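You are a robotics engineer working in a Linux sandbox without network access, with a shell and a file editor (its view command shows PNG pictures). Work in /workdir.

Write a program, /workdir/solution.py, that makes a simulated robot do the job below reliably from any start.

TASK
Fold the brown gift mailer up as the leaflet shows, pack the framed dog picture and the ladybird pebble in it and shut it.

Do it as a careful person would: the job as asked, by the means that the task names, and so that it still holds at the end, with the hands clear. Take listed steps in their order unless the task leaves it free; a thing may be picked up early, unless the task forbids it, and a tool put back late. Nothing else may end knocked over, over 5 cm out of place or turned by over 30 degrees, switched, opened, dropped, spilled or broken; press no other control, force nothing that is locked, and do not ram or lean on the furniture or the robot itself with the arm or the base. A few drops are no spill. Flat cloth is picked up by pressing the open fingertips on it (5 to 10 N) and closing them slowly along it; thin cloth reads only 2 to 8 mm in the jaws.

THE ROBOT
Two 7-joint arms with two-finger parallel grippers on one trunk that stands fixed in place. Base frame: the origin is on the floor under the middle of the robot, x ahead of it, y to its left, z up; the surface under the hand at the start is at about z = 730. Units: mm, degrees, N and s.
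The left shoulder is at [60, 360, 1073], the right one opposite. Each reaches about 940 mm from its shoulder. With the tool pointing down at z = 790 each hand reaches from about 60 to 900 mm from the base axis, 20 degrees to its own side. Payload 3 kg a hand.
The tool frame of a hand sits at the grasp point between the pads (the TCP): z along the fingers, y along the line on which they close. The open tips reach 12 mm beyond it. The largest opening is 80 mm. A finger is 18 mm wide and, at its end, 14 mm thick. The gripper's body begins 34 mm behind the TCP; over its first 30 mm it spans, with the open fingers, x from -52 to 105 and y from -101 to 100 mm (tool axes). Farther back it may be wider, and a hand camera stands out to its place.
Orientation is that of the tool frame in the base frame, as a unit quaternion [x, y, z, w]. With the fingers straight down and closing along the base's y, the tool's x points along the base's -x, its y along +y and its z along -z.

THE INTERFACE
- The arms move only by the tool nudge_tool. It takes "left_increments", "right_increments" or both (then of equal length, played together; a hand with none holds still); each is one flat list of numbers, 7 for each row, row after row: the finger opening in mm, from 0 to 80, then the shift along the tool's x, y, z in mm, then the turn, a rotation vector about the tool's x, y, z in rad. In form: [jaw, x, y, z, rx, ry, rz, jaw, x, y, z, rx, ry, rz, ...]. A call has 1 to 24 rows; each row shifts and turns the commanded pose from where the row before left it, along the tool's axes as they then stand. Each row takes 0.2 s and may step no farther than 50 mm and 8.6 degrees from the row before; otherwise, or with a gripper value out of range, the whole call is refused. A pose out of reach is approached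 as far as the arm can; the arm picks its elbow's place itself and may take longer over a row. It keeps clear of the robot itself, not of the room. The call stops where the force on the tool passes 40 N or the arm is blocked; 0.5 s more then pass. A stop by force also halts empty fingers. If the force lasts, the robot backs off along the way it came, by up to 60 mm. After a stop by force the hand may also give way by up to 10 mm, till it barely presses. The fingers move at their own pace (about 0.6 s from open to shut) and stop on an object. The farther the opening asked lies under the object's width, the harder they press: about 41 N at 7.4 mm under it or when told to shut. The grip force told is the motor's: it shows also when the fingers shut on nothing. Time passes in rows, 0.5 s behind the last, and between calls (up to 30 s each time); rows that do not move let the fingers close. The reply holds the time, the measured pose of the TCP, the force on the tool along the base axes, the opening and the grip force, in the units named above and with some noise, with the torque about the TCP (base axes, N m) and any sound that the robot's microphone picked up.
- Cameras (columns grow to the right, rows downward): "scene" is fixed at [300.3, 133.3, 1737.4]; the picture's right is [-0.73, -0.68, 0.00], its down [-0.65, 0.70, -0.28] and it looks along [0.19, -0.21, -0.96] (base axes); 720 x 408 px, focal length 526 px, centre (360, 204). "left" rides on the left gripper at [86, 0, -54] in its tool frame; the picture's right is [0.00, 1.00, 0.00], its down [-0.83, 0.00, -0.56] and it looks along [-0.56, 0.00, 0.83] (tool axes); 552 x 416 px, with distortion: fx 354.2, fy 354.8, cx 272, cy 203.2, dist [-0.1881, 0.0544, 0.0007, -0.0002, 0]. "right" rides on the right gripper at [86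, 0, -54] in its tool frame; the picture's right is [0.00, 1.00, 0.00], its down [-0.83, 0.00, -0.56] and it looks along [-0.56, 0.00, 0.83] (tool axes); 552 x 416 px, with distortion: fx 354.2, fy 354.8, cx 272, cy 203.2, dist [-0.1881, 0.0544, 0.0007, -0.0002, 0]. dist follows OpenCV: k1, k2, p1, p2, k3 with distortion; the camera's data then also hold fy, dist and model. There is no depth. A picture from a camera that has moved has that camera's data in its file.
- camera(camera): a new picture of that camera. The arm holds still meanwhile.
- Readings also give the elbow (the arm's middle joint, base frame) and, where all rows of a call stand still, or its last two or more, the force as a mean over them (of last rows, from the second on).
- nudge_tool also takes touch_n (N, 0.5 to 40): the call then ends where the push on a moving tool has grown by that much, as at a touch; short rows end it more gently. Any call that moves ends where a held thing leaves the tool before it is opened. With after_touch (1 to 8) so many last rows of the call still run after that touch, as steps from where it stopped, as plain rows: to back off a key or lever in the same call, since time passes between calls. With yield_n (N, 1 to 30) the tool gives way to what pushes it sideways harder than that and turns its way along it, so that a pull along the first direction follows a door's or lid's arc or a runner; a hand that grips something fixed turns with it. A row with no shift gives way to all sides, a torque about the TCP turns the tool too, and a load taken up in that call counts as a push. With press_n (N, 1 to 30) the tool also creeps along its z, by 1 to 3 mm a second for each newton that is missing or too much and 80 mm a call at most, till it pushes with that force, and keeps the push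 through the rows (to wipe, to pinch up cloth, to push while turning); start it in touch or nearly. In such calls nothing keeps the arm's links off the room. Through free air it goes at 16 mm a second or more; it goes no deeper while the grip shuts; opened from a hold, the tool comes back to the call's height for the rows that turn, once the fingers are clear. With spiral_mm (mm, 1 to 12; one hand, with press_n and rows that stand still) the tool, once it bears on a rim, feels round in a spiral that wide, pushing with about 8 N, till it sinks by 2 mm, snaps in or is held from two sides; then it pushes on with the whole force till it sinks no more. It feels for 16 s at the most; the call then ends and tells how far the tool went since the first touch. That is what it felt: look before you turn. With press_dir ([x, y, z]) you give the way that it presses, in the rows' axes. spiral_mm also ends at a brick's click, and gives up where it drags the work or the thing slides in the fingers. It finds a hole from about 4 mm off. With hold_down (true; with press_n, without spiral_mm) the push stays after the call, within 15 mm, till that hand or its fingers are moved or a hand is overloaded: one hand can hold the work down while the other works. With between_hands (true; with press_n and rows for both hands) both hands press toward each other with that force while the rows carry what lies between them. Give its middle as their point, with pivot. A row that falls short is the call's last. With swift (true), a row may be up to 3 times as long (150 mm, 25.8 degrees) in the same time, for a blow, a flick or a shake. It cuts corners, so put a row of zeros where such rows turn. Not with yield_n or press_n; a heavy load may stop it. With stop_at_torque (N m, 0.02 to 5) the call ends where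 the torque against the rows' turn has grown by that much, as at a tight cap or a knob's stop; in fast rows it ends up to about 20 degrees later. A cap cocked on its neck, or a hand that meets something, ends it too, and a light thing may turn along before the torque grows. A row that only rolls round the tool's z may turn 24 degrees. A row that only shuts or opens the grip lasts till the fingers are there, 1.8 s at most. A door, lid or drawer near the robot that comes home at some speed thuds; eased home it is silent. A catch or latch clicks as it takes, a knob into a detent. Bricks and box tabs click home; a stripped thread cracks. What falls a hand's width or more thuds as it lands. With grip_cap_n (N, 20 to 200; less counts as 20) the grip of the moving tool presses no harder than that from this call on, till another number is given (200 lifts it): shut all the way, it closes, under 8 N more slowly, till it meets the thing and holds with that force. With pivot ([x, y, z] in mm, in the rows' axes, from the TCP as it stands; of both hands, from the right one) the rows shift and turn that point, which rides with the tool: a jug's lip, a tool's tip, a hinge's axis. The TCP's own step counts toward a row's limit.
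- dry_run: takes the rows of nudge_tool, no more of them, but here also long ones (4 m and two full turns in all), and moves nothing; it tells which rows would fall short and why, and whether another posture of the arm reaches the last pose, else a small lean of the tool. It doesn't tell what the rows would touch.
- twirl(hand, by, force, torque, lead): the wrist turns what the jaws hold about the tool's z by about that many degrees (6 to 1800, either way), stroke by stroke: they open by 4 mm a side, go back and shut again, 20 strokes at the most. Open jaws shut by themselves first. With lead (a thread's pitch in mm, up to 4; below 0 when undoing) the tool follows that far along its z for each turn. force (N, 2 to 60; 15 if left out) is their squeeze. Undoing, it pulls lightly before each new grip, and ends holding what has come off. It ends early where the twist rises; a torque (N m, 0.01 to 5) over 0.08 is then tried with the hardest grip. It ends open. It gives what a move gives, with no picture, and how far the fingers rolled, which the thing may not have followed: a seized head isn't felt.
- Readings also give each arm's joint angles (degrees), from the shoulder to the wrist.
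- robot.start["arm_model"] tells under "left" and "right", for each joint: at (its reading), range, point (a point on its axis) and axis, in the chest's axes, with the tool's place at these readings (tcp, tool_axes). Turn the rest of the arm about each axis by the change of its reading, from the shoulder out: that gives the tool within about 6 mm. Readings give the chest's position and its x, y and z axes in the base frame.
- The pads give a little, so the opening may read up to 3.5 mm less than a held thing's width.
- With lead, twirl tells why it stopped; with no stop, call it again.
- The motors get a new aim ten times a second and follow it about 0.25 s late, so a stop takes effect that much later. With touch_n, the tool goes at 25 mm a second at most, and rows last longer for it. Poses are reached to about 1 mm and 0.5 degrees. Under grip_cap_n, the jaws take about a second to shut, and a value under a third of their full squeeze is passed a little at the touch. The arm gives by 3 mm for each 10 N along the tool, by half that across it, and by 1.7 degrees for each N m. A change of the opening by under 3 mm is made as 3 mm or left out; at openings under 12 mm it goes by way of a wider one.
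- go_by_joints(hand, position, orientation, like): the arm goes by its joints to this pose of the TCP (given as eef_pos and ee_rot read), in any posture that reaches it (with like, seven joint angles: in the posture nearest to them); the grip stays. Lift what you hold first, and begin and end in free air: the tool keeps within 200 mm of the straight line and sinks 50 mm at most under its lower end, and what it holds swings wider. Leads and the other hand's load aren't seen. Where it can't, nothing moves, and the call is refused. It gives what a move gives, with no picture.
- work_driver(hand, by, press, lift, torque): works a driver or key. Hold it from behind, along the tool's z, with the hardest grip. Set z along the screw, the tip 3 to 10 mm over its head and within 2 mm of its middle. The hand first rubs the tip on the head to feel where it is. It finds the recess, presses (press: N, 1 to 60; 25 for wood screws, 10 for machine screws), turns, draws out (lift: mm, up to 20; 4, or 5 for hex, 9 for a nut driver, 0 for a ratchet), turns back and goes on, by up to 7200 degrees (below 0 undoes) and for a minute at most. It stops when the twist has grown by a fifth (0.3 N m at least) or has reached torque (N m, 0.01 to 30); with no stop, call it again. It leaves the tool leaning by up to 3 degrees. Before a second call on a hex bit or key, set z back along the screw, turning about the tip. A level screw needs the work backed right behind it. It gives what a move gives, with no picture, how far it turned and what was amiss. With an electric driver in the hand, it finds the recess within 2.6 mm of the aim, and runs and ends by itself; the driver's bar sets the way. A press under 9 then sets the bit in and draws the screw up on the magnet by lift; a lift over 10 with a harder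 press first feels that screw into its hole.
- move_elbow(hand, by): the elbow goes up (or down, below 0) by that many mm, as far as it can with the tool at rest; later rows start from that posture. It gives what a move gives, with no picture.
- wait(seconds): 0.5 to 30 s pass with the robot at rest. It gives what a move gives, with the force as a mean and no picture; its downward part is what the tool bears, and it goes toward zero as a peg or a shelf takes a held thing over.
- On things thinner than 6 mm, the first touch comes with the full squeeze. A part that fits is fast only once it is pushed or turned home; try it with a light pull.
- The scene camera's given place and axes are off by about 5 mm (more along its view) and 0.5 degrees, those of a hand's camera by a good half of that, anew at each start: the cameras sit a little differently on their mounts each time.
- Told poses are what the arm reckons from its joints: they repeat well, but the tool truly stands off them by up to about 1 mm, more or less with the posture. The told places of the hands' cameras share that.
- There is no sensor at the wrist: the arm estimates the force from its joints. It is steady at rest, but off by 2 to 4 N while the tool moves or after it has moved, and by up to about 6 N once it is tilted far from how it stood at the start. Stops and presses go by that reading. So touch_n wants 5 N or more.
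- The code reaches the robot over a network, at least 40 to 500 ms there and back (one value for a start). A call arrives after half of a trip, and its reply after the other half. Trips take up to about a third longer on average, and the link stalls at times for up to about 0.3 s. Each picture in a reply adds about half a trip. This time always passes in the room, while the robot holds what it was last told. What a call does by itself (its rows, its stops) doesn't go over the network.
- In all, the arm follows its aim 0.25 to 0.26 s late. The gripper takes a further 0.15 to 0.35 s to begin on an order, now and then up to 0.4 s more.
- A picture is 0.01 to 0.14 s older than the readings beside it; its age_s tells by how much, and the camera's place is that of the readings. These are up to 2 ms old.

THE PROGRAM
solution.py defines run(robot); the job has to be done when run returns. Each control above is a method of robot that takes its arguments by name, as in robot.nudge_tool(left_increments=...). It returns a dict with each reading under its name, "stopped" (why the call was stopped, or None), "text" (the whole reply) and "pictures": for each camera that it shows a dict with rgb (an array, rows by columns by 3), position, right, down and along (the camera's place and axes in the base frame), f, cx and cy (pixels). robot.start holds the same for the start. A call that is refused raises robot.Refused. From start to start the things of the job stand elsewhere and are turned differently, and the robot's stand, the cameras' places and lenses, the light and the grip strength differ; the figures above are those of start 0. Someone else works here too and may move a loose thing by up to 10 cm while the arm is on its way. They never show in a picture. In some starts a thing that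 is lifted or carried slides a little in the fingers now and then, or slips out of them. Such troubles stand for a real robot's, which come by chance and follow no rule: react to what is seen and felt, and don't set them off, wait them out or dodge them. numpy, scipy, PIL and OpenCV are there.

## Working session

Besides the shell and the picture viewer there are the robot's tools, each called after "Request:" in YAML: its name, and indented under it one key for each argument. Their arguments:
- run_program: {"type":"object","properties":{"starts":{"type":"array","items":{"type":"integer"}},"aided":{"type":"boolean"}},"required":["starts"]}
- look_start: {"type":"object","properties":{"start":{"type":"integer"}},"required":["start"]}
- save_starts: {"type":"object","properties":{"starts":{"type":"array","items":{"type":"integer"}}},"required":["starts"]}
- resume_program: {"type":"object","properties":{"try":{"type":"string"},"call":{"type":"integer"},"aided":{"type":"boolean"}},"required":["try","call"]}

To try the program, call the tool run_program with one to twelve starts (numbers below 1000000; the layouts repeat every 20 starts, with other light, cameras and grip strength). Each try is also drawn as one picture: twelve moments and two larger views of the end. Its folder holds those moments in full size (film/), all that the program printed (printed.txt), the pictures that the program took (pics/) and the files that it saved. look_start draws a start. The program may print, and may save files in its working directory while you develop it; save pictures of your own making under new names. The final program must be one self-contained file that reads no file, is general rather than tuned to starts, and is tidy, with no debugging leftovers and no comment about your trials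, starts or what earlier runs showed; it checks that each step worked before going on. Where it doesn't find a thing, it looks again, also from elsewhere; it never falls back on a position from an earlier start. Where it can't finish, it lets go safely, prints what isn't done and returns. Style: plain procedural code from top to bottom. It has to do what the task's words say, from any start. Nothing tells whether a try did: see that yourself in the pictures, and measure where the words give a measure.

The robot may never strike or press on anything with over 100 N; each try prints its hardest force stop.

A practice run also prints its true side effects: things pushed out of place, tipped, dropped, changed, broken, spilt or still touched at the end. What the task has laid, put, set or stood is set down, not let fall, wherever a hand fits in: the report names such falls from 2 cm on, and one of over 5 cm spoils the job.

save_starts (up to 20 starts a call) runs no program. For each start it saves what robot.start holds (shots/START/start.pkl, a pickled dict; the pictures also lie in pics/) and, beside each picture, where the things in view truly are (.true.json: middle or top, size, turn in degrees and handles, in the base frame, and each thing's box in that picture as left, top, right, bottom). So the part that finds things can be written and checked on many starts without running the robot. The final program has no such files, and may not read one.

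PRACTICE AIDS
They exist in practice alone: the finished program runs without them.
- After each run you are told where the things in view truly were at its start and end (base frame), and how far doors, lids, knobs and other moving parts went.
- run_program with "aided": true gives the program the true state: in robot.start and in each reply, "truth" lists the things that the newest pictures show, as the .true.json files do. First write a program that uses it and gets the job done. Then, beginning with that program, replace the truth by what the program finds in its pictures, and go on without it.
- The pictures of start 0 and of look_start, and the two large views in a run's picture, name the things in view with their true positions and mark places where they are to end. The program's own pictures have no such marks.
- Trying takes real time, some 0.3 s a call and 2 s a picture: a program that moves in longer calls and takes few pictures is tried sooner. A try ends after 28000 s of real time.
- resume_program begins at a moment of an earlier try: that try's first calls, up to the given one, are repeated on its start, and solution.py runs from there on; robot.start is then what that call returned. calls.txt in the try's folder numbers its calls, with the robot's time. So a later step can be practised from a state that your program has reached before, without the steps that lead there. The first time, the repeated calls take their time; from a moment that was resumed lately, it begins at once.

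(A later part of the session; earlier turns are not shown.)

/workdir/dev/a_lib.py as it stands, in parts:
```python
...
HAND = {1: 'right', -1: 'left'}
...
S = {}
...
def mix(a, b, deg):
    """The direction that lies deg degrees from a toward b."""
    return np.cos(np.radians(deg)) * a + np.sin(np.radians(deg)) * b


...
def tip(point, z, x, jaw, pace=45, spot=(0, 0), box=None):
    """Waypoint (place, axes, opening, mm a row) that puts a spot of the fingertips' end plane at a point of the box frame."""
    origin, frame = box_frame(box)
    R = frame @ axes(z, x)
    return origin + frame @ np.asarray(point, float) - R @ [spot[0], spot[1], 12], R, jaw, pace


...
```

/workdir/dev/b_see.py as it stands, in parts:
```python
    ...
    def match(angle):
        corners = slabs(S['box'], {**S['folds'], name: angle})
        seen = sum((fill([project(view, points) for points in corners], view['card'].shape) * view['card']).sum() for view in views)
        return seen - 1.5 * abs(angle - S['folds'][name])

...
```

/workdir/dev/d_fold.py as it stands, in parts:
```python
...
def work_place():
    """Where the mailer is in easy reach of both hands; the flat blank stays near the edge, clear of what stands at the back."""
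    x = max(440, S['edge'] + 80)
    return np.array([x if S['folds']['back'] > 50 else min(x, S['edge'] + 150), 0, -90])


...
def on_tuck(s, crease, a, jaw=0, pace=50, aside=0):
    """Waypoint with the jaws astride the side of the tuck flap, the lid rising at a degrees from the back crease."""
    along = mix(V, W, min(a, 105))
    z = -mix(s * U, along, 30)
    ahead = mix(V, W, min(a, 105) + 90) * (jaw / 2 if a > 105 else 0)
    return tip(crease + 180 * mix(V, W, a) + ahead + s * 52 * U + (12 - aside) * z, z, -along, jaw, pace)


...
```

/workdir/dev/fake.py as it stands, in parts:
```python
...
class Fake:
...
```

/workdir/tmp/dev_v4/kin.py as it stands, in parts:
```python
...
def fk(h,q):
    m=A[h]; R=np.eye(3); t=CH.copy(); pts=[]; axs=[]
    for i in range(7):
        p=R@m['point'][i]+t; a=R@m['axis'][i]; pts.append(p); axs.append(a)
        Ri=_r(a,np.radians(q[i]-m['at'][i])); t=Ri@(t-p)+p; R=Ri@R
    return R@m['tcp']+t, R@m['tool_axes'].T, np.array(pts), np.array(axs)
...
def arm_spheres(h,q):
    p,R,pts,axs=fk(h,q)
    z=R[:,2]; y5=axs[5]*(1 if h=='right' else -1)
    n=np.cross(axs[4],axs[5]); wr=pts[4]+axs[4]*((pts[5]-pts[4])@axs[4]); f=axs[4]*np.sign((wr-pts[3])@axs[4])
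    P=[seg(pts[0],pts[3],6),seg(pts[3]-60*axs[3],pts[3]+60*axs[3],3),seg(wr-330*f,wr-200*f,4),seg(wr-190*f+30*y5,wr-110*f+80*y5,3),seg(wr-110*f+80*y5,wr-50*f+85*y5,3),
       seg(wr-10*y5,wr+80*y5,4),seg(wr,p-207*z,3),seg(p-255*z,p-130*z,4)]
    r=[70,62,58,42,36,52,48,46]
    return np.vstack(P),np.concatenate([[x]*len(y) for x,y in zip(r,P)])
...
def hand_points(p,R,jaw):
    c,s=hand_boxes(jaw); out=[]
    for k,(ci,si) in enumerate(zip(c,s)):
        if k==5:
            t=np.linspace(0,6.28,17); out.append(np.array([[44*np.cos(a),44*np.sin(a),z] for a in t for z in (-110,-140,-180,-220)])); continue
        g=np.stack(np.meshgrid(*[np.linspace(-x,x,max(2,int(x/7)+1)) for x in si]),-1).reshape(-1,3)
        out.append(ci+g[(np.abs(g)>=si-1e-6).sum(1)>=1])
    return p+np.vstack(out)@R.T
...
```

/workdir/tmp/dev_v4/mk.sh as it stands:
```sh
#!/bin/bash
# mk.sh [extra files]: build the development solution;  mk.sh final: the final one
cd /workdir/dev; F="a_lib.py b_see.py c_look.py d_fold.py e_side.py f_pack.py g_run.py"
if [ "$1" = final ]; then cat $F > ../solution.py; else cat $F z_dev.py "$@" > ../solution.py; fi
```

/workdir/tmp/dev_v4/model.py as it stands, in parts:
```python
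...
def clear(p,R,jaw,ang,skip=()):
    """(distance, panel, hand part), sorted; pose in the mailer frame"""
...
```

```bash
cd /workdir/dev; sed -n 80,112p kin.py; cat > room.py <<'EOF'
"""room.py [variant.py...]: clearance of arms and hands to the leaflet and cloth heaps, for the worst placings."""
import sys,os,traceback; os.environ['OMP_NUM_THREADS']='1'
from fake import *
import fake, kin
from multiprocessing import Pool
def leaflet(P,x,y,yaw):
    c,s=np.cos(np.radians(yaw+90)),np.sin(np.radians(yaw+90)); a=(P[:,0]-x)*c+(P[:,1]-y)*s; b=-(P[:,0]-x)*s+(P[:,1]-y)*c; w=P[:,2]-730
    L=np.hypot(134,265); t=((a+96.5)*134+w*265)/L; n=(-(a+96.5)*265+w*134)/L
    dt=np.maximum(np.maximum(t-L,-t),0); db=np.abs(b)-210
    front=np.where((n>0)|(dt>0),np.hypot(np.maximum(n,0) if 1 else n,dt),n)
    return np.where((db>0)&(front>0),np.hypot(db,front),np.maximum(db,front))
def dome(P,x,y,h):
    r=np.hypot(P[:,0]-x,P[:,1]-y); w=P[:,2]-730
    return np.hypot(np.maximum(r-45,0),w-(h-55))-55
def gaps(q,jaw,edge):
    out={}
    for h in q:
        C,r=arm_spheres(h,q[h]); p,R=fk(h,q[h])[:2]; H=hand_points(p,R,jaw[h])[::3]; P=np.vstack([C,H]); r=np.r_[r,np.zeros(len(H))]
        out[h[0]+'leaf']=min((leaflet(P,edge+540,y,yaw)-r).min() for y in (-50,110) for yaw in (-100,-90,-80))
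        out[h[0]+'cloth']=min(min((dome(P,edge+453,409+y,66)-r).min(),(dome(P,edge+456,-317+y,52)-r).min()) for y in (-50,0,50))
    return out
def one(a):
    edge,first,last,M=a; r=Fake(13); r.quiet=True
    src=''.join(open(f).read() for f in 'a_lib.py b_see.py c_look.py d_fold.py e_side.py f_pack.py g_run.py'.split()+sys.argv[1:])
    G={}; exec(compile(src,'solution.py','exec'),G); r.G=G; S=G['S']; res={}
    ag=fake.arms_gap
    def spy(q,jaw):
        names=[f.name for f in traceback.extract_stack() if f.filename=='solution.py' and f.name not in ('go','feel')]
        ln=[f.lineno for f in traceback.extract_stack() if f.filename=='solution.py' and f.name not in ('go','feel','ready')][-1]
        for k,v in gaps(q,jaw,edge).items():
            key=('>'.join(names[-2:]),ln,k); res[key]=min(res.get(key,999),v)
        return ag(q,jaw)
    fake.arms_gap=spy
    def thing(views,name,floor=0):
        if floor: return np.r_[S['box'][:2],0] if S.get('inbox')==name else None
        return S['things'][name] if S['things'][name] is not None else np.array([edge+180,-395 if name=='picture' else 395,0.])
    G.update(photo=lambda s:None,fit_mailer=lambda *a,**k:1,scan_fold=lambda v,n,a:S['folds'][n],trace_fold=lambda *a:None,require=lambda *a:None,find_thing=thing,slide_in_hand=lambda *a:0)
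    G['begin'](r); S['edge']=edge; S['things']={n:np.array([edge+180,y,0.]) for n,y in (('picture',-395),('pebble',395))}
    S['folds'].update(front=75*(first>3),back=80*(first>4)); G['set_box'](*(M or G['work_place']())); out=''
    for i,(what,step,*arg) in enumerate(G['steps']()):
        if first<=i<=last:
            r.worst={}
            try: step(*arg)
            except G['Trouble'] as e: out+=' TROUBLE'
            w=r.worst; out+='\n  %d '%i+' '.join('%s=%s'%(k,v[0])+(('(%s%s)'%(v[1][0],v[2])) if k in('joint',) or k=='hands' and v[0]<12 else '') for k,v in w.items() if v[0]<dict(arms=45,hands=12,joint=10,wall=20,table=8,ik=0,jgap=25,jlow=40,pan=8)[k])
    fake.arms_gap=ag
    return 'edge %d %s'%(edge,M)+out+'\n  '+'\n  '.join('%s:%d %s %.0f'%(*k,v) for k,v in res.items() if v<int(os.environ.get('LIM',20)))
if __name__=='__main__':
    first,last=[int(v) for v in os.environ.get('STEPS','4 15').split()]
    with Pool(2) as p:
        for l in p.map(one,[(int(e),first,last,None) for e in os.environ.get('EDGES','243 293').split()]): print(l)
EOF
time python3 room.py
```

```text
    return q,e
def nullvec(h,q):
    pc,Rc,pts,axs=fk(h,q); J=np.vstack([np.cross(axs,pc-pts).T/300,axs.T]); return np.linalg.svd(J)[2][-1]
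def family(h,q,p,R,step=6):
    """postures along the self-motion through q"""
    out=[q]
    for sg in (1,-1):
        c=q.copy(); n0=sg*nullvec(h,q); part=[]
        for _ in range(70):
            n=nullvec(h,c); n*=np.sign(n@n0); n0=n
            c2,e=ik(h,c+step*n,p,R)
            if e>1e-3 or margin(h,c2)[0]<0.5 or np.linalg.norm(c2-c)<1: break
            c=c2; part.append(c)
        out=out+part if sg==1 else part[::-1]+out
    return out
def nearest(h,like,p,R):
    like=np.array(like,float); best=None; rng=np.random.default_rng(0)
    for k in range(6):
        q,e=ik(h,like+(k>0)*rng.normal(0,25,7),p,R,80)
        if e>1e-3: continue
        for _ in range(40):
            n=nullvec(h,q); t=np.clip((like-q)@n,-8,8)
            if abs(t)<0.3: break
            q2,e2=ik(h,q+t*n,p,R)
            if e2>1e-3: break
            q=q2
        if best is None or np.linalg.norm(q-like)<np.linalg.norm(best-like): best=q
        if k>=1 and np.linalg.norm(best-like)<50: break
    return (best,0) if best is not None else (like,1)

OTHER={'left':'right','right':'left'}
def wall_gap(q):
    P,r=arm_spheres('left',q); return 577-(P[:,1]+r).max()
edge 243 None
  4 
  5 
  6 joint=9(r6) table=7
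  7 joint=9(l6) table=7
  8 arms=31 hands=7(hLbody-Rblock)
  9 arms=31 hands=7(hLblock-Rbody)
  10 joint=9(r4)
  11 
  12 hands=10(hLbody-Rcamera)
  13 hands=4(hLbody-Rbody)
  14 hands=4(hLbody-Rbody)
  15 arms=34
  raise_back>ready:883 lleaf -55
  raise_back:884 lleaf -71
  raise_back:884 lcloth -16
  raise_back:886 lleaf -71
  raise_back:886 lcloth -16
  raise_back:888 lleaf -68
  raise_back:888 lcloth -14
  raise_back:889 lleaf -59
  raise_back:889 lcloth 3
  raise_back:891 lleaf -59
  raise_back:891 lcloth 6
  raise_back:898 lleaf -34
  raise_back:899 lleaf -34
  raise_back>bear_down:209 lleaf -15
  raise_back:901 lleaf -4
  raise_back:904 lleaf -4
  hold_side>ready:864 lleaf -4
  raise_back>hold_side:865 lleaf -4
  hold_side>bear_down:209 lleaf -4
  raise_back:906 lleaf 13
  shut_lid:1316 rleaf 11
  shut_lid:1318 rleaf 18
  shut_lid:1322 rleaf 13
edge 293 None
  4 
  5 
  6 joint=9(r6) table=7
  7 joint=9(l6) table=7
  8 arms=31 hands=7(hLbody-Rblock)
  9 arms=31 hands=7(hLblock-Rbody)
  10 
  11 
  12 hands=10(hLbody-Rcamera)
  13 hands=4(hLbody-Rbody)
  14 hands=4(hLbody-Rbody)
  15 arms=34
  raise_back>ready:883 lleaf -37
  raise_back:884 lleaf -47
  raise_back:884 lcloth -19
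  raise_back:886 lleaf -47
  raise_back:886 lcloth -19
  raise_back:888 lleaf -47
  raise_back:888 lcloth -17
  raise_back:889 lleaf -30
  raise_back:889 lcloth 1
  raise_back:891 lleaf -38
  raise_back:891 lcloth 4
  raise_back:898 lleaf -31
  raise_back:899 lleaf -31
  raise_back>bear_down:209 lleaf -13
  raise_back:901 lleaf -1
  raise_back:904 lleaf -1
  hold_side>ready:864 lleaf -1
  raise_back>hold_side:865 lleaf -1
  hold_side>bear_down:209 lleaf -1
  raise_back:906 lleaf 15
real	0m21.588s
user	0m41.261s
sys	0m0.200s
```

```bash
cd /workdir/dev; cat > /workdir/tmp/t_lean.py <<'EOF'
import sys; sys.path.insert(0,'/workdir/dev')
from vt import *
import model
S['box']=np.array([0,0,0.])
for lean in (0,5,10,12,15,20,30):
  for back in (0,60,100):
    along=mix(V,W,back); z=-mix(-U,along,lean); crease=51.5*V+1.5*W
    p,R,_,_=tip(crease+180*along-52*U+12*z,z,-along,0); p=p-[0,0,730]
    out=[c for c in model.clear(p,R,3,dict(front=77,back=back)) if c[2] and not c[2].startswith('tip') and not (c[1]=='tuck' and c[2].startswith('fing'))][:3]
    print(lean,back,out)
EOF
python3 /workdir/tmp/t_lean.py
for l in 5 12; do cat > /workdir/tmp/v_lean.py <<EOF
def on_tuck(s, crease, a, jaw=0, pace=50, aside=0):
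    along = mix(V, W, min(a, 105))
    z = -mix(s * U, along, $l)
    ahead = mix(V, W, min(a, 105) + 90) * (jaw / 2 if a > 105 else 0)
    return tip(crease + 180 * mix(V, W, a) + ahead + s * 52 * U + (12 - aside) * z, z, -along, jaw, pace)
EOF
echo lean $l; STEPS="4 4" EDGES="243 293 343 393" python3 room.py /workdir/tmp/v_lean.py; done
```

```text
0 0 [(-15.5, 'wingL', 'camera'), (0.5, 'wingL', 'rod'), (8.6, 'wingL', 'body')]
0 60 [(-15.5, 'wingL', 'camera'), (0.5, 'wingL', 'rod'), (8.6, 'wingL', 'body')]
0 100 [(-15.5, 'wingL', 'camera'), (0.5, 'wingL', 'rod'), (8.6, 'wingL', 'body')]
5 0 [(-12.3, 'wingL', 'camera'), (4.7, 'wingL', 'rod'), (11.8, 'lid', 'fing+')]
5 60 [(-12.3, 'wingL', 'camera'), (4.7, 'wingL', 'rod'), (11.8, 'lid', 'fing+')]
5 100 [(-12.3, 'wingL', 'camera'), (4.7, 'wingL', 'rod'), (11.8, 'lid', 'fing+')]
10 0 [(-8.8, 'wingL', 'camera'), (9.5, 'wingL', 'rod'), (12.4, 'lid', 'fing+')]
10 60 [(-8.8, 'wingL', 'camera'), (9.5, 'wingL', 'rod'), (12.4, 'lid', 'fing+')]
10 100 [(-8.8, 'wingL', 'camera'), (9.5, 'wingL', 'rod'), (12.4, 'lid', 'fing+')]
12 0 [(-6.7, 'wingL', 'camera'), (11.5, 'wingL', 'rod'), (12.6, 'lid', 'fing+')]
12 60 [(-6.7, 'wingL', 'camera'), (11.5, 'wingL', 'rod'), (12.6, 'lid', 'fing+')]
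12 100 [(-6.7, 'wingL', 'camera'), (11.5, 'wingL', 'rod'), (12.6, 'lid', 'fing+')]
15 0 [(-3.5, 'wingL', 'camera'), (13.0, 'lid', 'fing+'), (13.0, 'lid', 'fing-')]
15 60 [(-3.5, 'wingL', 'camera'), (13.0, 'lid', 'fing+'), (13.0, 'lid', 'fing-')]
15 100 [(-3.5, 'wingL', 'camera'), (13.0, 'lid', 'fing+'), (13.0, 'lid', 'fing-')]
20 0 [(0.3, 'wingL', 'camera'), (13.7, 'lid', 'fing+'), (13.7, 'lid', 'fing-')]
20 60 [(0.3, 'wingL', 'camera'), (13.7, 'lid', 'fing+'), (13.7, 'lid', 'fing-')]
20 100 [(0.3, 'wingL', 'camera'), (13.7, 'lid', 'fing+'), (13.7, 'lid', 'fing-')]
30 0 [(9.6, 'wingL', 'camera'), (12.3, 'tuck', 'body'), (15.4, 'lid', 'fing+')]
30 60 [(9.6, 'wingL', 'camera'), (12.3, 'tuck', 'body'), (15.4, 'lid', 'fing+')]
30 100 [(9.6, 'wingL', 'camera'), (12.3, 'tuck', 'body'), (15.4, 'lid', 'fing+')]
lean 5
edge 243 None
  4 joint=8(l7) table=5
  raise_back:891 lleaf 0
  raise_back:891 lcloth 13
  raise_back:898 lleaf 0
  raise_back:898 lcloth 13
  raise_back:899 lleaf -1
  raise_back:899 lcloth 13
  raise_back>bear_down:209 lleaf -0
  raise_back:901 lleaf 7
  raise_back:904 lleaf 7
  hold_side>ready:864 lleaf 7
  raise_back>hold_side:865 lleaf 7
  hold_side>bear_down:209 lleaf 7
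edge 293 None
  4 table=5
  raise_back:891 lleaf 1
  raise_back:891 lcloth 14
  raise_back:898 lleaf 1
  raise_back:898 lcloth 14
  raise_back:899 lleaf -0
  raise_back:899 lcloth 14
  raise_back>bear_down:209 lleaf 0
  raise_back:901 lleaf 10
  raise_back:904 lleaf 10
  hold_side>ready:864 lleaf 10
  raise_back>hold_side:865 lleaf 10
  hold_side>bear_down:209 lleaf 10
edge 343 None
  4 table=5
  
edge 393 None
  4 table=5
  
lean 12
edge 243 None
  4 table=7
  raise_back:884 lleaf 4
  raise_back:884 lcloth 12
  raise_back:886 lleaf 4
  raise_back:886 lcloth 12
  raise_back:888 lleaf 5
  raise_back:888 lcloth 13
  raise_back:889 lleaf 10
  raise_back:889 lcloth 20
  raise_back:891 lleaf -7
  raise_back:891 lcloth 18
  raise_back:898 lleaf -7
  raise_back:898 lcloth 18
  raise_back:899 lleaf -7
  raise_back:899 lcloth 18
  raise_back>bear_down:209 lleaf -7
  raise_back:901 lleaf 4
  raise_back:904 lleaf 4
  hold_side>ready:864 lleaf 4
  raise_back>hold_side:865 lleaf 4
  hold_side>bear_down:209 lleaf 4
  raise_back:906 lleaf 19
edge 293 None
  4 table=7
  raise_back:884 lcloth 13
  raise_back:886 lcloth 13
  raise_back:888 lcloth 14
  raise_back:891 lleaf -6
  raise_back:891 lcloth 19
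  raise_back:898 lleaf -6
  raise_back:898 lcloth 19
  raise_back:899 lleaf -7
  raise_back:899 lcloth 19
  raise_back>bear_down:209 lleaf -5
  raise_back:901 lleaf 6
  raise_back:904 lleaf 6
  hold_side>ready:864 lleaf 6
  raise_back>hold_side:865 lleaf 6
  hold_side>bear_down:209 lleaf 6
edge 343 None
  4 table=7
  
edge 393 None
  4 table=7
  
```

```bash
cd /workdir/dev; cat > /workdir/tmp/v_wp.py <<'EOF'
import os
def work_place():
    dx,y,yaw=map(float,os.environ['WP'].split())
    x = max(440, S['edge'] + 80)
    return np.array([x,0,-90] if S['folds']['back'] > 50 else [min(x, S['edge'] + dx), y, yaw])
EOF
cat > /workdir/tmp/sumroom.py <<'EOF'
import sys,re
t=sys.stdin.read()
for blk in t.split('edge ')[1:]:
    L=blk.strip().split('\n'); m={}
    for l in L[1:]:
        p=l.split()
        if len(p)==3 and p[1][1:] in('leaf','cloth'): m[p[1]]=min(m.get(p[1],(99,'')),(float(p[2]),p[0].split(':')[1]))
    print('   ',L[0].split()[0],' | '.join(l.strip() for l in L[1:] if re.match(r'\s+\d+ ',l)),m)
EOF
for wp in "150 0 -75" "150 0 -65" "150 -50 -75" "150 -50 -65" "150 -90 -65" "150 -90 -55" "120 -70 -70" "120 -100 -60"; do echo $wp; WP="$wp" LIM=40 STEPS="4 5" EDGES="243 293" python3 room.py /workdir/tmp/v_wp.py 2>&1 | python3 /workdir/tmp/sumroom.py; done
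```

```text
150 0 -75
    243 4 joint=0(l5) | 5 {'lcloth': (-19.0, '884'), 'lleaf': (13.0, '899')}
    293 4 joint=8(l5) | 5 {'lcloth': (-15.0, '884'), 'lleaf': (16.0, '899')}
150 0 -65
    243 4 ik=-47 joint=1(l5) | 5 jlow=-7 table=0 arms=38 {'lcloth': (6.0, '884'), 'lleaf': (23.0, '923')}
    293 4 ik=-26 joint=0(l5) | 5 {'lcloth': (28.0, '884')}
150 -50 -75
    243 4 ik=-43 joint=0(l5) | 5 {'lleaf': (2.0, '884'), 'lcloth': (-19.0, '884')}
    293 4 joint=1(l5) | 5 {'lcloth': (-15.0, '884'), 'lleaf': (9.0, '891')}
150 -50 -65
    243 4 ik=-81 joint=3(r4) | 5 jlow=-7 table=0 arms=21 {'lcloth': (6.0, '884'), 'lleaf': (30.0, '923')}
    293 4 ik=-31 joint=0(l5) | 5 jlow=-7 table=0 arms=19 {'lcloth': (28.0, '884'), 'lleaf': (33.0, '923')}
150 -90 -65
    243 4 ik=-93 joint=0(l5) | 5 jlow=-7 table=0 arms=6 {'lcloth': (6.0, '884'), 'lleaf': (32.0, '923')}
    293 4 jlow=34 ik=-26 joint=0(l5) | 5 {'lcloth': (27.0, '884')}
150 -90 -55
    243 4 ik=-145 joint=0(r4) arms=15 | 5 jlow=-7 table=0 arms=-5 {}
    293 4 jlow=-30 joint=0(l5) arms=-14 {}
120 -70 -70
    243 4 ik=-63 joint=0(l5) | 5 jlow=-7 table=0 arms=20 {'lcloth': (1.0, '884')}
    293 4 ik=-28 joint=0(l5) | 5 jlow=-7 table=0 arms=20 {'lcloth': (2.0, '884')}
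120 -100 -60
    243 4 ik=-120 joint=0(r4) arms=-14 | 5 jlow=-7 table=0 arms=-5 {}
    293 4 jlow=-40 ik=-16 joint=0(l5) | 5 joint=8(r4) {}
```

```bash
cd /workdir/dev; cat > /workdir/tmp/v_wp.py <<'EOF'
import os
def work_place():
    dx,y,yaw=map(float,os.environ['WP'].split()[:3])
    x = max(440, S['edge'] + 80)
    return np.array([x,0,-90] if S['folds']['back'] > 50 else [min(x, S['edge'] + dx), y, yaw])
def on_tuck(s, crease, a, jaw=0, pace=50, aside=0):
    along = mix(V, W, min(a, 105))
    z = -mix(s * U, along, float(os.environ['WP'].split()[3]))
    ahead = mix(V, W, min(a, 105) + 90) * (jaw / 2 if a > 105 else 0)
    return tip(crease + 180 * mix(V, W, a) + ahead + s * 59 * U + (12 - aside) * z, z, -along, jaw, pace)
EOF
sed -i 's/for lean in (0,5,10,12,15,20,30)/for lean in (15,18,20,22)/; s/for back in (0,60,100)/for back in (0,)/; s/-52\*U/-59*U/' /workdir/tmp/t_lean.py; python3 /workdir/tmp/t_lean.py
for wp in "150 0 -90 20" "120 0 -90 20" "120 -40 -90 20" "110 -50 -90 20" "100 -60 -90 20" "120 -40 -85 20" "130 0 -82 20" "130 -30 -82 20" "110 -60 -90 22"; do echo $wp; WP="$wp" LIM=60 STEPS="4 5" EDGES="243 293" python3 room.py /workdir/tmp/v_wp.py 2>&1 | python3 /workdir/tmp/sumroom.py; done
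```

```text
15 0 [(2.4, 'wingL', 'camera'), (13.0, 'lid', 'fing+'), (13.0, 'lid', 'fing-')]
18 0 [(5.3, 'wingL', 'camera'), (13.4, 'lid', 'fing+'), (13.4, 'lid', 'fing-')]
20 0 [(7.2, 'wingL', 'camera'), (13.7, 'lid', 'fing+'), (13.7, 'lid', 'fing-')]
22 0 [(9.2, 'wingL', 'camera'), (14.0, 'lid', 'fing+'), (14.0, 'lid', 'fing-')]
150 0 -90 20
    243 4 joint=9(l4) | 5 {'lleaf': (-31.0, '884'), 'lcloth': (-2.0, '884')}
    293 4 | 5 {'lleaf': (-9.0, '891'), 'lcloth': (-2.0, '884')}
120 0 -90 20
    243 4 joint=6(l4) | 5 {'lleaf': (-6.0, '884'), 'lcloth': (-2.0, '884')}
    293 4 | 5 {'lleaf': (-3.0, '884'), 'lcloth': (-2.0, '884')}
120 -40 -90 20
    243 4 joint=2(r7) | 5 {'lleaf': (-17.0, '884'), 'lcloth': (-2.0, '884')}
    293 4 joint=9(r4) | 5 {'lleaf': (-15.0, '884'), 'lcloth': (-2.0, '884')}
110 -50 -90 20
    243 4 joint=0(r7) | 5 {'lleaf': (-12.0, '884'), 'lcloth': (-2.0, '884')}
    293 4 joint=7(r4) | 5 {'lleaf': (-12.0, '884'), 'lcloth': (-2.0, '884')}
100 -60 -90 20
    243 4 joint=0(r4) | 5 {'lleaf': (-4.0, '884'), 'lcloth': (-0.0, '884')}
    293 4 joint=4(r4) | 5 {'lleaf': (-4.0, '884'), 'lcloth': (-0.0, '884')}
120 -40 -85 20
    243 4 joint=3(r4) | 5 {'lleaf': (17.0, '888'), 'lcloth': (-2.0, '884')}
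    293 4 joint=8(r4) | 5 {'lleaf': (17.0, '891'), 'lcloth': (-2.0, '884')}
130 0 -82 20
    243 4 joint=5(l4) | 5 {'lleaf': (24.0, '899'), 'lcloth': (-1.0, '884')}
    293 4 | 5 {'lcloth': (2.0, '884'), 'lleaf': (24.0, '899')}
130 -30 -82 20
    243 4 joint=4(r4) | 5 {'lleaf': (15.0, '891'), 'lcloth': (-1.0, '884')}
    293 4 joint=9(r4) | 5 {'lcloth': (2.0, '884'), 'lleaf': (15.0, '891')}
110 -60 -90 22
    243 4 joint=0(r4) | 5 {'lleaf': (-22.0, '884'), 'lcloth': (-4.0, '884')}
    293 4 joint=6(r4) | 5 {'lleaf': (-22.0, '884'), 'lcloth': (-4.0, '884')}
```

```bash
cd /workdir/dev; sed -i 's/(0, 211 - max(0, S\[.box.\]\[0\] - 410), 146)/(0, 211 - max(0, S['"'"'box'"'"'][0] - 410), 156)/' d_fold.py; grep -n "410" d_fold.py
for wp in "140 0 -82 20" "140 0 -80 20" "150 0 -80 20" "150 0 -78 20" "140 -10 -80 20" "140 0 -80 22"; do echo $wp; WP="$wp" LIM=60 STEPS="4 5" EDGES="243 293 343 393" python3 room.py /workdir/tmp/v_wp.py 2>&1 | python3 /workdir/tmp/sumroom.py; done
```

```text
159:    grips = np.linspace((0, 211 - max(0, S['box'][0] - 410), 156), (0, 211, 107.5), 16)
140 0 -82 20
    243 4 joint=6(l4) | 5 {'lleaf': (15.0, '899'), 'lcloth': (8.0, '884')}
    293 4 | 5 {'lcloth': (12.0, '884'), 'lleaf': (15.0, '899')}
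    343 4 | 5 {'lcloth': (33.0, '884'), 'lleaf': (53.0, '899')}
    393 4 | 5 {'lcloth': (52.0, '891')}
140 0 -80 20
    243 4 joint=6(l4) | 5 {'lcloth': (10.0, '884'), 'lleaf': (18.0, '899')}
    293 4 | 5 {'lcloth': (16.0, '884'), 'lleaf': (18.0, '899')}
    343 4 | 5 {'lcloth': (42.0, '884'), 'lleaf': (55.0, '899')}
    393 4 | 5 {'lcloth': (58.0, '891')}
150 0 -80 20
    243 4 joint=7(l4) | 5 {'lleaf': (9.0, '899'), 'lcloth': (8.0, '884')}
    293 4 | 5 {'lcloth': (16.0, '884'), 'lleaf': (11.0, '899')}
    343 4 | 5 {'lcloth': (42.0, '884'), 'lleaf': (55.0, '899')}
    393 4 | 5 {'lcloth': (58.0, '891')}
150 0 -78 20
    243 4 joint=7(l4) | 5 {'lcloth': (11.0, '884'), 'lleaf': (12.0, '899')}
    293 4 | 5 {'lcloth': (22.0, '884'), 'lleaf': (14.0, '899')}
    343 4 | 5 {'lcloth': (52.0, '884'), 'lleaf': (59.0, '899')}
    393 4 {}
140 -10 -80 20
    243 4 joint=7(l4) | 5 {'lcloth': (10.0, '884'), 'lleaf': (19.0, '899')}
    293 4 | 5 {'lcloth': (16.0, '884'), 'lleaf': (19.0, '899')}
    343 4 | 5 {'lcloth': (42.0, '884'), 'lleaf': (57.0, '899')}
    393 4 | 5 {'lcloth': (59.0, '891')}
140 0 -80 22
    243 4 joint=6(l4) | 5 {'lleaf': (17.0, '899'), 'lcloth': (5.0, '884')}
    293 4 | 5 {'lcloth': (9.0, '884'), 'lleaf': (17.0, '899')}
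    343 4 | 5 {'lcloth': (32.0, '884'), 'lleaf': (55.0, '899')}
    393 4 | 5 {'lcloth': (56.0, '891')}
```

```bash
cd /workdir/dev; python3 - <<'EOF'
def sub(f,a,b):
    t=open(f).read(); assert t.count(a)==1,(f,a,t.count(a)); open(f,'w').write(t.replace(a,b))
sub('d_fold.py','''    """Where the mailer is in easy reach of both hands; the flat blank stays near the edge, clear of what stands at the back."""
    x = max(440, S['edge'] + 80)
    return np.array([x if S['folds']['back'] > 50 else min(x, S['edge'] + 150), 0, -90])''','''    """Where the mailer is in easy reach; the flat blank lies so that the wrist at its far end clears what stands at the back."""
    x = max(440, S['edge'] + 80)
    return np.array([x, 0, -90] if S['folds']['back'] > 50 else [min(x, S['edge'] + 140), 0, -80])''')
sub('d_fold.py',"z = -mix(s * U, along, 30)","z = -mix(s * U, along, 20)")
sub('d_fold.py',"s * 52 * U + (12 - aside)","s * 59 * U + (12 - aside)")
sub('z_dev.py',"                snd=[","                out+=''.join(' (%s F%s)'%(HAND[h][0],np.round(M.T@r[HAND[h]+'_ft_force']).astype(int)) for h in (1,-1) if h not in hs and np.linalg.norm(r[HAND[h]+'_ft_force'])>6)\n                snd=[")
EOF
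echo "DEV.update(last=5)" > /workdir/tmp/e_last5.py; ./mk.sh /workdir/tmp/e_last5.py
```

```text
(no output)
```

Request:
run_program:
  starts: [222,224,236,239]
  aided: true

```text
start 222: the program ran to its end; ended at 259 s after 129 calls; force stops 0; side effects: none; picture: runs/080_start222/film.png
truly, at the start (base frame, mm): brown gift mailer middle [400.0, 138.0, 731.0], turned -90.0 degrees; framed dog picture middle [509.0, -187.0, 738.0], turned 154.0 degrees; brown gift mailer inside top [404.0, 138.0, 733.0], turned -90.0 degrees; ladybird pebble middle [506.0, 359.0, 740.0], turned -99.0 degrees; brown gift mailer right lid wing middle [560.0, 44.0, 731.0], turned to 0.0 degrees (shut 90.0, open 0.0); brown gift mailer right back ear middle [479.0, 35.0, 731.0], turned to 0.0 degrees (shut 90.0, open 0.0); brown gift mailer right inner wall middle [399.0, -39.0, 731.0], turned to -0.0 degrees (shut 90.0, open 0.0); brown gift mailer right wall top middle [399.0, -7.0, 731.0], turned to -0.0 degrees (shut 90.0, open 0.0); brown gift mailer right outer wall middle [399.0, 25.0, 731.0], turned to -0.0 degrees (shut 90.0, open 0.0); teal painting smock middle [699.0, -267.0, 754.0], its own corners (two of the hem, then the upper outer ends) [[712.0, -171.0, 735.0], [787.0, -353.0, 733.0], [723.0, -310.0, 738.0], [644.0, -273.0, 733.0]], the middle of its top edge [765.0, -243.0, 731.0], 20% lying open; brown gift mailer left inner wall middle [402.0, 316.0, 731.0], turned to -0.0 degrees (shut 90.0, open 0.0); brown gift mailer left wall top middle [401.0, 284.0, 731.0], turned to -0.0 degrees (shut 90.0, open 0.0); brown gift mailer lid middle [561.0, 137.0, 731.0], turned to -0.0 degrees (shut 90.0, open 0.0); brown gift mailer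 back wall middle [482.0, 138.0, 731.0], turned to -0.0 degrees (shut 90.0, open 0.0); brown gift mailer left outer wall middle [401.0, 251.0, 731.0], turned to -0.0 degrees (shut 90.0, open 0.0); brown gift mailer right front ear middle [320.0, 37.0, 731.0], turned to -0.0 degrees (shut 90.0, open 0.0)
truly, at the end (base frame, mm): brown gift mailer middle [439.0, -1.0, 731.0], turned -89.0 degrees; framed dog picture middle [425.0, -395.0, 738.0], turned 180.0 degrees; brown gift mailer inside top [443.0, -1.0, 733.0], turned -89.0 degrees; ladybird pebble middle [474.0, 430.0, 740.0], turned -2.0 degrees; brown gift mailer right lid wing middle [496.0, -94.0, 840.0], turned to 0.3 degrees (shut 90.0, open 0.0); brown gift mailer left lid wing middle [494.0, 93.0, 840.0], turned to 0.0 degrees (shut 90.0, open 0.0); brown gift mailer tuck flap middle [495.0, 0.0, 916.0], turned to 0.4 degrees (shut 90.0, open 0.0); brown gift mailer lid middle [495.0, 0.0, 840.0], turned to 5.5 degrees (shut 90.0, open 0.0); brown gift mailer right front ear middle [384.0, -104.0, 759.0], turned to -0.8 degrees (shut 90.0, open 0.0); brown gift mailer right back ear middle [496.0, -103.0, 759.0], turned to -4.8 degrees (shut 90.0, open 0.0); brown gift mailer left back ear middle [494.0, 102.0, 759.0], turned to -4.8 degrees (shut 90.0, open 0.0); brown gift mailer left front ear middle [382.0, 101.0, 759.0], turned to -0.8 degrees (shut 90.0, open 0.0); brown gift mailer right inner wall middle [441.0, -179.0, 731.0], turned to 0.3 degrees (shut 90.0, open 0.0); brown gift mailer left inner wall middle [437.0, 177.0, 732.0], turned to -0.0 degrees (shut 90.0, open 0.0); brown gift mailer right wall top middle [440.0, -147.0, 732.0], turned to -0.4 degrees (shut 90.0, open 0.0);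 brown gift mailer left wall top middle [437.0, 145.0, 732.0], turned to -0.0 degrees (shut 90.0, open 0.0)
truly, parts that move: brown gift mailer right lid wing turns from 90 (shut) to 0 (open) degrees: 0 at the start, 0 to 0.3 on the way, 0.3 at the end; brown gift mailer right back ear turns from 90 (shut) to 0 (open) degrees: 0 at the start, -16.2 to 0.3 on the way, -4.8 at the end; brown gift mailer right inner wall turns from 90 (shut) to 0 (open) degrees: -0 at the start, -0 to 1.6 on the way, 0.3 at the end; brown gift mailer right wall top turns from 90 (shut) to 0 (open) degrees: -0 at the start, -0.5 to 1 on the way, -0.4 at the end; brown gift mailer right outer wall turns from 90 (shut) to 0 (open) degrees: -0 at the start, -2.3 to 0.6 on the way, 0 at the end; brown gift mailer left inner wall turns from 90 (shut) to 0 (open) degrees: -0 at the start, -0 to -0 on the way, -0 at the end; brown gift mailer left wall top turns from 90 (shut) to 0 (open) degrees: -0 at the start, -0 to -0 on the way, -0 at the end; brown gift mailer lid turns from 90 (shut) to 0 (open) degrees: -0 at the start, -0 to 16.7 on the way, 5.5 at the end
END t 257.7

start 224: the program ran to its end; ended at 280 s after 128 calls; force stops 0; side effects: none; picture: runs/080_start224/film.png
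truly, at the start (base frame, mm): brown gift mailer middle [530.0, 83.0, 731.0], turned -101.0 degrees; framed dog picture middle [569.0, -217.0, 738.0], turned -160.0 degrees; brown gift mailer inside top [534.0, 82.0, 733.0], turned -101.0 degrees; ladybird pebble middle [595.0, 335.0, 740.0], turned -106.0 degrees; brown gift mailer right inner wall middle [495.0, -92.0, 731.0], turned to -0.0 degrees (shut 90.0, open 0.0); brown gift mailer right wall top middle [501.0, -60.0, 731.0], turned to -0.0 degrees (shut 90.0, open 0.0); brown gift mailer left inner wall middle [566.0, 257.0, 731.0], turned to -0.0 degrees (shut 90.0, open 0.0); brown gift mailer right outer wall middle [508.0, -28.0, 731.0], turned to -0.0 degrees (shut 90.0, open 0.0); brown gift mailer left wall top middle [559.0, 226.0, 731.0], turned to -0.0 degrees (shut 90.0, open 0.0); brown gift mailer right back ear middle [588.0, -33.0, 731.0], turned to 0.0 degrees (shut 90.0, open 0.0); brown gift mailer left front ear middle [473.0, 199.0, 731.0], turned to -0.0 degrees (shut 90.0, open 0.0); brown gift mailer left outer wall middle [553.0, 194.0, 731.0], turned to -0.0 degrees (shut 90.0, open 0.0); brown gift mailer right front ear middle [432.0, -2.0, 731.0], turned to -0.0 degrees (shut 90.0, open 0.0); brown gift mailer right lid wing middle [669.0, -41.0, 731.0], turned to 0.0 degrees (shut 90.0, open 0.0); brown gift mailer left back ear middle [629.0, 167.0, 731.0], turned to 0.0 degrees (shut 90.0, open 0.0); brown gift mailer front wall middle [451.0, 99.0, 731.0], turned to 0.0 degrees (shut 90.0, open 0.0)
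truly, at the end (base frame, mm): brown gift mailer middle [442.0, 0.0, 731.0], turned -90.0 degrees; framed dog picture middle [525.0, -395.0, 738.0], turned 179.0 degrees; brown gift mailer inside top [446.0, 0.0, 733.0], turned -90.0 degrees; ladybird pebble middle [527.0, 394.0, 740.0], turned -3.0 degrees; brown gift mailer right lid wing middle [494.0, -94.0, 840.0], turned to 0.1 degrees (shut 90.0, open 0.0); brown gift mailer left lid wing middle [495.0, 93.0, 840.0], turned to 0.1 degrees (shut 90.0, open 0.0); brown gift mailer tuck flap middle [489.0, 0.0, 916.0], turned to 0.3 degrees (shut 90.0, open 0.0); brown gift mailer lid middle [494.0, 0.0, 840.0], turned to 8.5 degrees (shut 90.0, open 0.0); brown gift mailer right back ear middle [497.0, -103.0, 759.0], turned to -5.2 degrees (shut 90.0, open 0.0); brown gift mailer right front ear middle [380.0, -102.0, 758.0], turned to -0.0 degrees (shut 90.0, open 0.0); brown gift mailer left back ear middle [498.0, 102.0, 759.0], turned to -5.2 degrees (shut 90.0, open 0.0); brown gift mailer right inner wall middle [440.0, -178.0, 732.0], turned to 0.3 degrees (shut 90.0, open 0.0); brown gift mailer left front ear middle [382.0, 103.0, 758.0], turned to 0.0 degrees (shut 90.0, open 0.0); brown gift mailer left inner wall middle [443.0, 178.0, 732.0], turned to 0.0 degrees (shut 90.0, open 0.0); brown gift mailer right wall top middle [440.0, -146.0, 732.0], turned to -0.4 degrees (shut 90.0, open 0.0); brown gift mailer left wall top middle [443.0, 146.0, 732.0], turned to 0.0 degrees (shut 90.0, open 0.0)
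truly, parts that move: brown gift mailer right inner wall turns from 90 (shut) to 0 (open) degrees: -0 at the start, -0 to 1.5 on the way, 0.3 at the end; brown gift mailer right wall top turns from 90 (shut) to 0 (open) degrees: -0 at the start, -0.5 to 0.8 on the way, -0.4 at the end; brown gift mailer left inner wall turns from 90 (shut) to 0 (open) degrees: -0 at the start, -0 to -0 on the way, 0 at the end; brown gift mailer right outer wall turns from 90 (shut) to 0 (open) degrees: -0 at the start, -2.3 to 0.6 on the way, 0 at the end; brown gift mailer left wall top turns from 90 (shut) to 0 (open) degrees: -0 at the start, -0 to -0 on the way, 0 at the end; brown gift mailer right back ear turns from 90 (shut) to 0 (open) degrees: 0 at the start, -16.6 to 0.3 on the way, -5.2 at the end; brown gift mailer left front ear turns from 90 (shut) to 0 (open) degrees: -0 at the start, -0 to -0 on the way, 0 at the end; brown gift mailer left outer wall turns from 90 (shut) to 0 (open) degrees: -0 at the start, -0 to 0.2 on the way, 0.1 at the end
END t 278.5

start 236: the program ran to its end; ended at 332 s after 143 calls; force stops 0; side effects: none; picture: runs/080_start236/film.png
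truly, at the start (base frame, mm): brown gift mailer middle [462.0, 6.0, 731.0], turned -97.0 degrees; framed dog picture middle [628.0, -216.0, 738.0], turned -30.0 degrees; brown gift mailer inside top [466.0, 5.0, 733.0], turned -97.0 degrees; ladybird pebble middle [614.0, 368.0, 740.0], turned -98.0 degrees; brown gift mailer left inner wall middle [483.0, 182.0, 731.0], turned to -0.0 degrees (shut 90.0, open 0.0); brown gift mailer left wall top middle [480.0, 150.0, 731.0], turned to -0.0 degrees (shut 90.0, open 0.0); brown gift mailer left outer wall middle [476.0, 118.0, 731.0], turned to -0.0 degrees (shut 90.0, open 0.0); brown gift mailer right lid wing middle [611.0, -106.0, 731.0], turned to 0.0 degrees (shut 90.0, open 0.0); brown gift mailer left back ear middle [554.0, 98.0, 731.0], turned to 0.0 degrees (shut 90.0, open 0.0); brown gift mailer right back ear middle [529.0, -106.0, 731.0], turned to 0.0 degrees (shut 90.0, open 0.0); brown gift mailer left front ear middle [396.0, 117.0, 731.0], turned to -0.0 degrees (shut 90.0, open 0.0); brown gift mailer left lid wing middle [633.0, 79.0, 731.0], turned to 0.0 degrees (shut 90.0, open 0.0); teal painting smock middle [799.0, -267.0, 754.0], its own corners (two of the hem, then the upper outer ends) [[812.0, -171.0, 735.0], [887.0, -353.0, 733.0], [824.0, -310.0, 738.0], [744.0, -272.0, 733.0]], the middle of its top edge [865.0, -243.0, 731.0], 20% lying open; brown gift mailer lid middle [622.0, -14.0, 731.0], turned to -0.0 degrees (shut 90.0, open 0.0); brown gift mailer tuck flap middle [697.0, -23.0, 731.0], turned to -0.0 degrees (shut 90.0, open 0.0); brown gift mailer back wall middle [543.0, -4.0, 731.0], turned to -0.0 degrees (shut 90.0, open 0.0)
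truly, at the end (base frame, mm): brown gift mailer middle [437.0, 1.0, 732.0], turned -89.0 degrees; framed dog picture middle [525.0, -395.0, 738.0], turned 0.0 degrees; brown gift mailer inside top [441.0, 1.0, 733.0], turned -89.0 degrees; ladybird pebble middle [526.0, 396.0, 740.0], turned -1.0 degrees; brown gift mailer left lid wing middle [497.0, 96.0, 840.0], turned to 0.1 degrees (shut 90.0, open 0.0); brown gift mailer right lid wing middle [501.0, -91.0, 840.0], turned to 0.0 degrees (shut 90.0, open 0.0); brown gift mailer tuck flap middle [504.0, 2.0, 915.0], turned to 0.0 degrees (shut 90.0, open 0.0); brown gift mailer lid middle [499.0, 2.0, 840.0], turned to 1.7 degrees (shut 90.0, open 0.0); brown gift mailer left back ear middle [490.0, 104.0, 759.0], turned to -1.3 degrees (shut 90.0, open 0.0); brown gift mailer right back ear middle [494.0, -100.0, 759.0], turned to -1.3 degrees (shut 90.0, open 0.0); brown gift mailer right front ear middle [383.0, -103.0, 759.0], turned to -1.1 degrees (shut 90.0, open 0.0); brown gift mailer left front ear middle [378.0, 102.0, 759.0], turned to -1.1 degrees (shut 90.0, open 0.0); brown gift mailer left inner wall middle [433.0, 179.0, 732.0], turned to -0.0 degrees (shut 90.0, open 0.0); brown gift mailer right inner wall middle [441.0, -177.0, 731.0], turned to 0.3 degrees (shut 90.0, open 0.0); brown gift mailer left wall top middle [434.0, 147.0, 732.0], turned to -0.0 degrees (shut 90.0, open 0.0); brown gift mailer right wall top middle [440.0, -145.0, 732.0], turned to -0.3 degrees (shut 90.0, open 0.0)
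truly, parts that move: brown gift mailer left inner wall turns from 90 (shut) to 0 (open) degrees: -0 at the start, -0 to -0 on the way, -0 at the end; brown gift mailer left wall top turns from 90 (shut) to 0 (open) degrees: -0 at the start, -0 to -0 on the way, -0 at the end; brown gift mailer left outer wall turns from 90 (shut) to 0 (open) degrees: -0 at the start, -0 to 0.2 on the way, 0.1 at the end; brown gift mailer right lid wing turns from 90 (shut) to 0 (open) degrees: 0 at the start, 0 to 0 on the way, 0 at the end; brown gift mailer left back ear turns from 90 (shut) to 0 (open) degrees: 0 at the start, -14.3 to 0.2 on the way, -1.3 at the end; brown gift mailer right back ear turns from 90 (shut) to 0 (open) degrees: 0 at the start, -14.3 to 0.1 on the way, -1.3 at the end; brown gift mailer left front ear turns from 90 (shut) to 0 (open) degrees: -0 at the start, -2.3 to -0 on the way, -1.1 at the end; brown gift mailer left lid wing turns from 90 (shut) to 0 (open) degrees: 0 at the start, 0 to 0.1 on the way, 0.1 at the end
TROUBLE 1 move the picture aside call 12 the picture is not gripped squarely ['set_aside:717', 'pick:673']
END t 328.8

start 239: the program ran to its end; ended at 249 s after 129 calls; force stops 0; side effects: none; picture: runs/080_start239/film.png
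truly, at the start (base frame, mm): brown gift mailer middle [431.0, 109.0, 731.0], turned -65.0 degrees; framed dog picture middle [512.0, -249.0, 738.0], turned 72.0 degrees; brown gift mailer inside top [434.0, 111.0, 733.0], turned -65.0 degrees; ladybird pebble middle [489.0, 352.0, 740.0], turned -119.0 degrees; yellow painted t-shirt middle [696.0, 409.0, 762.0], its own corners (two of the hem, then the upper outer ends) [[617.0, 405.0, 731.0], [689.0, 413.0, 731.0], [745.0, 311.0, 731.0], [641.0, 486.0, 731.0]], the middle of its top edge [780.0, 387.0, 735.0], 20% lying open; brown gift mailer right inner wall middle [506.0, -52.0, 731.0], turned to -0.0 degrees (shut 90.0, open 0.0); teal painting smock middle [699.0, -317.0, 754.0], its own corners (two of the hem, then the upper outer ends) [[712.0, -221.0, 735.0], [787.0, -403.0, 733.0], [723.0, -360.0, 738.0], [644.0, -323.0, 733.0]], the middle of its top edge [765.0, -293.0, 731.0], 20% lying open; brown gift mailer left lid wing middle [537.0, 262.0, 731.0], turned to 0.0 degrees (shut 90.0, open 0.0); brown gift mailer right wall top middle [493.0, -23.0, 731.0], turned to -0.0 degrees (shut 90.0, open 0.0); mailer leaflet middle [797.0, 16.0, 863.0], turned -99.0 degrees; brown gift mailer tuck flap middle [645.0, 210.0, 731.0], turned to -0.0 degrees (shut 90.0, open 0.0); brown gift mailer right outer wall middle [479.0, 7.0, 731.0], turned to -0.0 degrees (shut 90.0, open 0.0); brown gift mailer lid middle [576.0, 177.0, 731.0], turned to -0.0 degrees (shut 90.0, open 0.0); brown gift mailer right back ear middle [546.0, 50.0, 731.0], turned to 0.0 degrees (shut 90.0, open 0.0); brown gift mailer left back ear middle [459.0, 236.0, 731.0], turned to 0.0 degrees (shut 90.0, open 0.0); brown gift mailer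 right front ear middle [402.0, -17.0, 731.0], turned to -0.0 degrees (shut 90.0, open 0.0)
truly, at the end (base frame, mm): brown gift mailer middle [439.0, 0.0, 731.0], turned -89.0 degrees; framed dog picture middle [422.0, -396.0, 738.0], turned 0.0 degrees; brown gift mailer inside top [443.0, 0.0, 733.0], turned -89.0 degrees; ladybird pebble middle [472.0, 395.0, 740.0], turned 0.0 degrees; brown gift mailer left lid wing middle [493.0, 94.0, 840.0], turned to 0.1 degrees (shut 90.0, open 0.0); brown gift mailer right lid wing middle [496.0, -93.0, 840.0], turned to 0.1 degrees (shut 90.0, open 0.0); brown gift mailer tuck flap middle [492.0, 1.0, 916.0], turned to 0.3 degrees (shut 90.0, open 0.0); brown gift mailer lid middle [495.0, 1.0, 840.0], turned to 6.8 degrees (shut 90.0, open 0.0); brown gift mailer left back ear middle [492.0, 103.0, 759.0], turned to -1.2 degrees (shut 90.0, open 0.0); brown gift mailer right back ear middle [495.0, -101.0, 759.0], turned to -1.2 degrees (shut 90.0, open 0.0); brown gift mailer right front ear middle [383.0, -103.0, 759.0], turned to 0.0 degrees (shut 90.0, open 0.0); brown gift mailer left front ear middle [380.0, 102.0, 759.0], turned to 0.0 degrees (shut 90.0, open 0.0); brown gift mailer left inner wall middle [437.0, 178.0, 732.0], turned to -0.0 degrees (shut 90.0, open 0.0); brown gift mailer right inner wall middle [442.0, -178.0, 732.0], turned to 0.3 degrees (shut 90.0, open 0.0); brown gift mailer left wall top middle [437.0, 146.0, 732.0], turned to -0.1 degrees (shut 90.0, open 0.0); brown gift mailer right wall top middle [442.0, -146.0, 732.0], turned to -0.4 degrees (shut 90.0, open 0.0)
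truly, parts that move: brown gift mailer right inner wall turns from 90 (shut) to 0 (open) degrees: -0 at the start, -0 to 2.2 on the way, 0.3 at the end; brown gift mailer left lid wing turns from 90 (shut) to 0 (open) degrees: 0 at the start, 0 to 0.1 on the way, 0.1 at the end; brown gift mailer right wall top turns from 90 (shut) to 0 (open) degrees: -0 at the start, -0.5 to 1.3 on the way, -0.4 at the end; brown gift mailer tuck flap turns from 90 (shut) to 0 (open) degrees: -0 at the start, -3.8 to 1 on the way, 0.3 at the end; brown gift mailer right outer wall turns from 90 (shut) to 0 (open) degrees: -0 at the start, -3.6 to 0.7 on the way, 0 at the end; brown gift mailer lid turns from 90 (shut) to 0 (open) degrees: -0 at the start, -0 to 18.8 on the way, 6.8 at the end; brown gift mailer right back ear turns from 90 (shut) to 0 (open) degrees: 0 at the start, -14.8 to 0.1 on the way, -1.2 at the end; brown gift mailer left back ear turns from 90 (shut) to 0 (open) degrees: 0 at the start, -14.8 to 0.3 on the way, -1.2 at the end
END t 248.1
```

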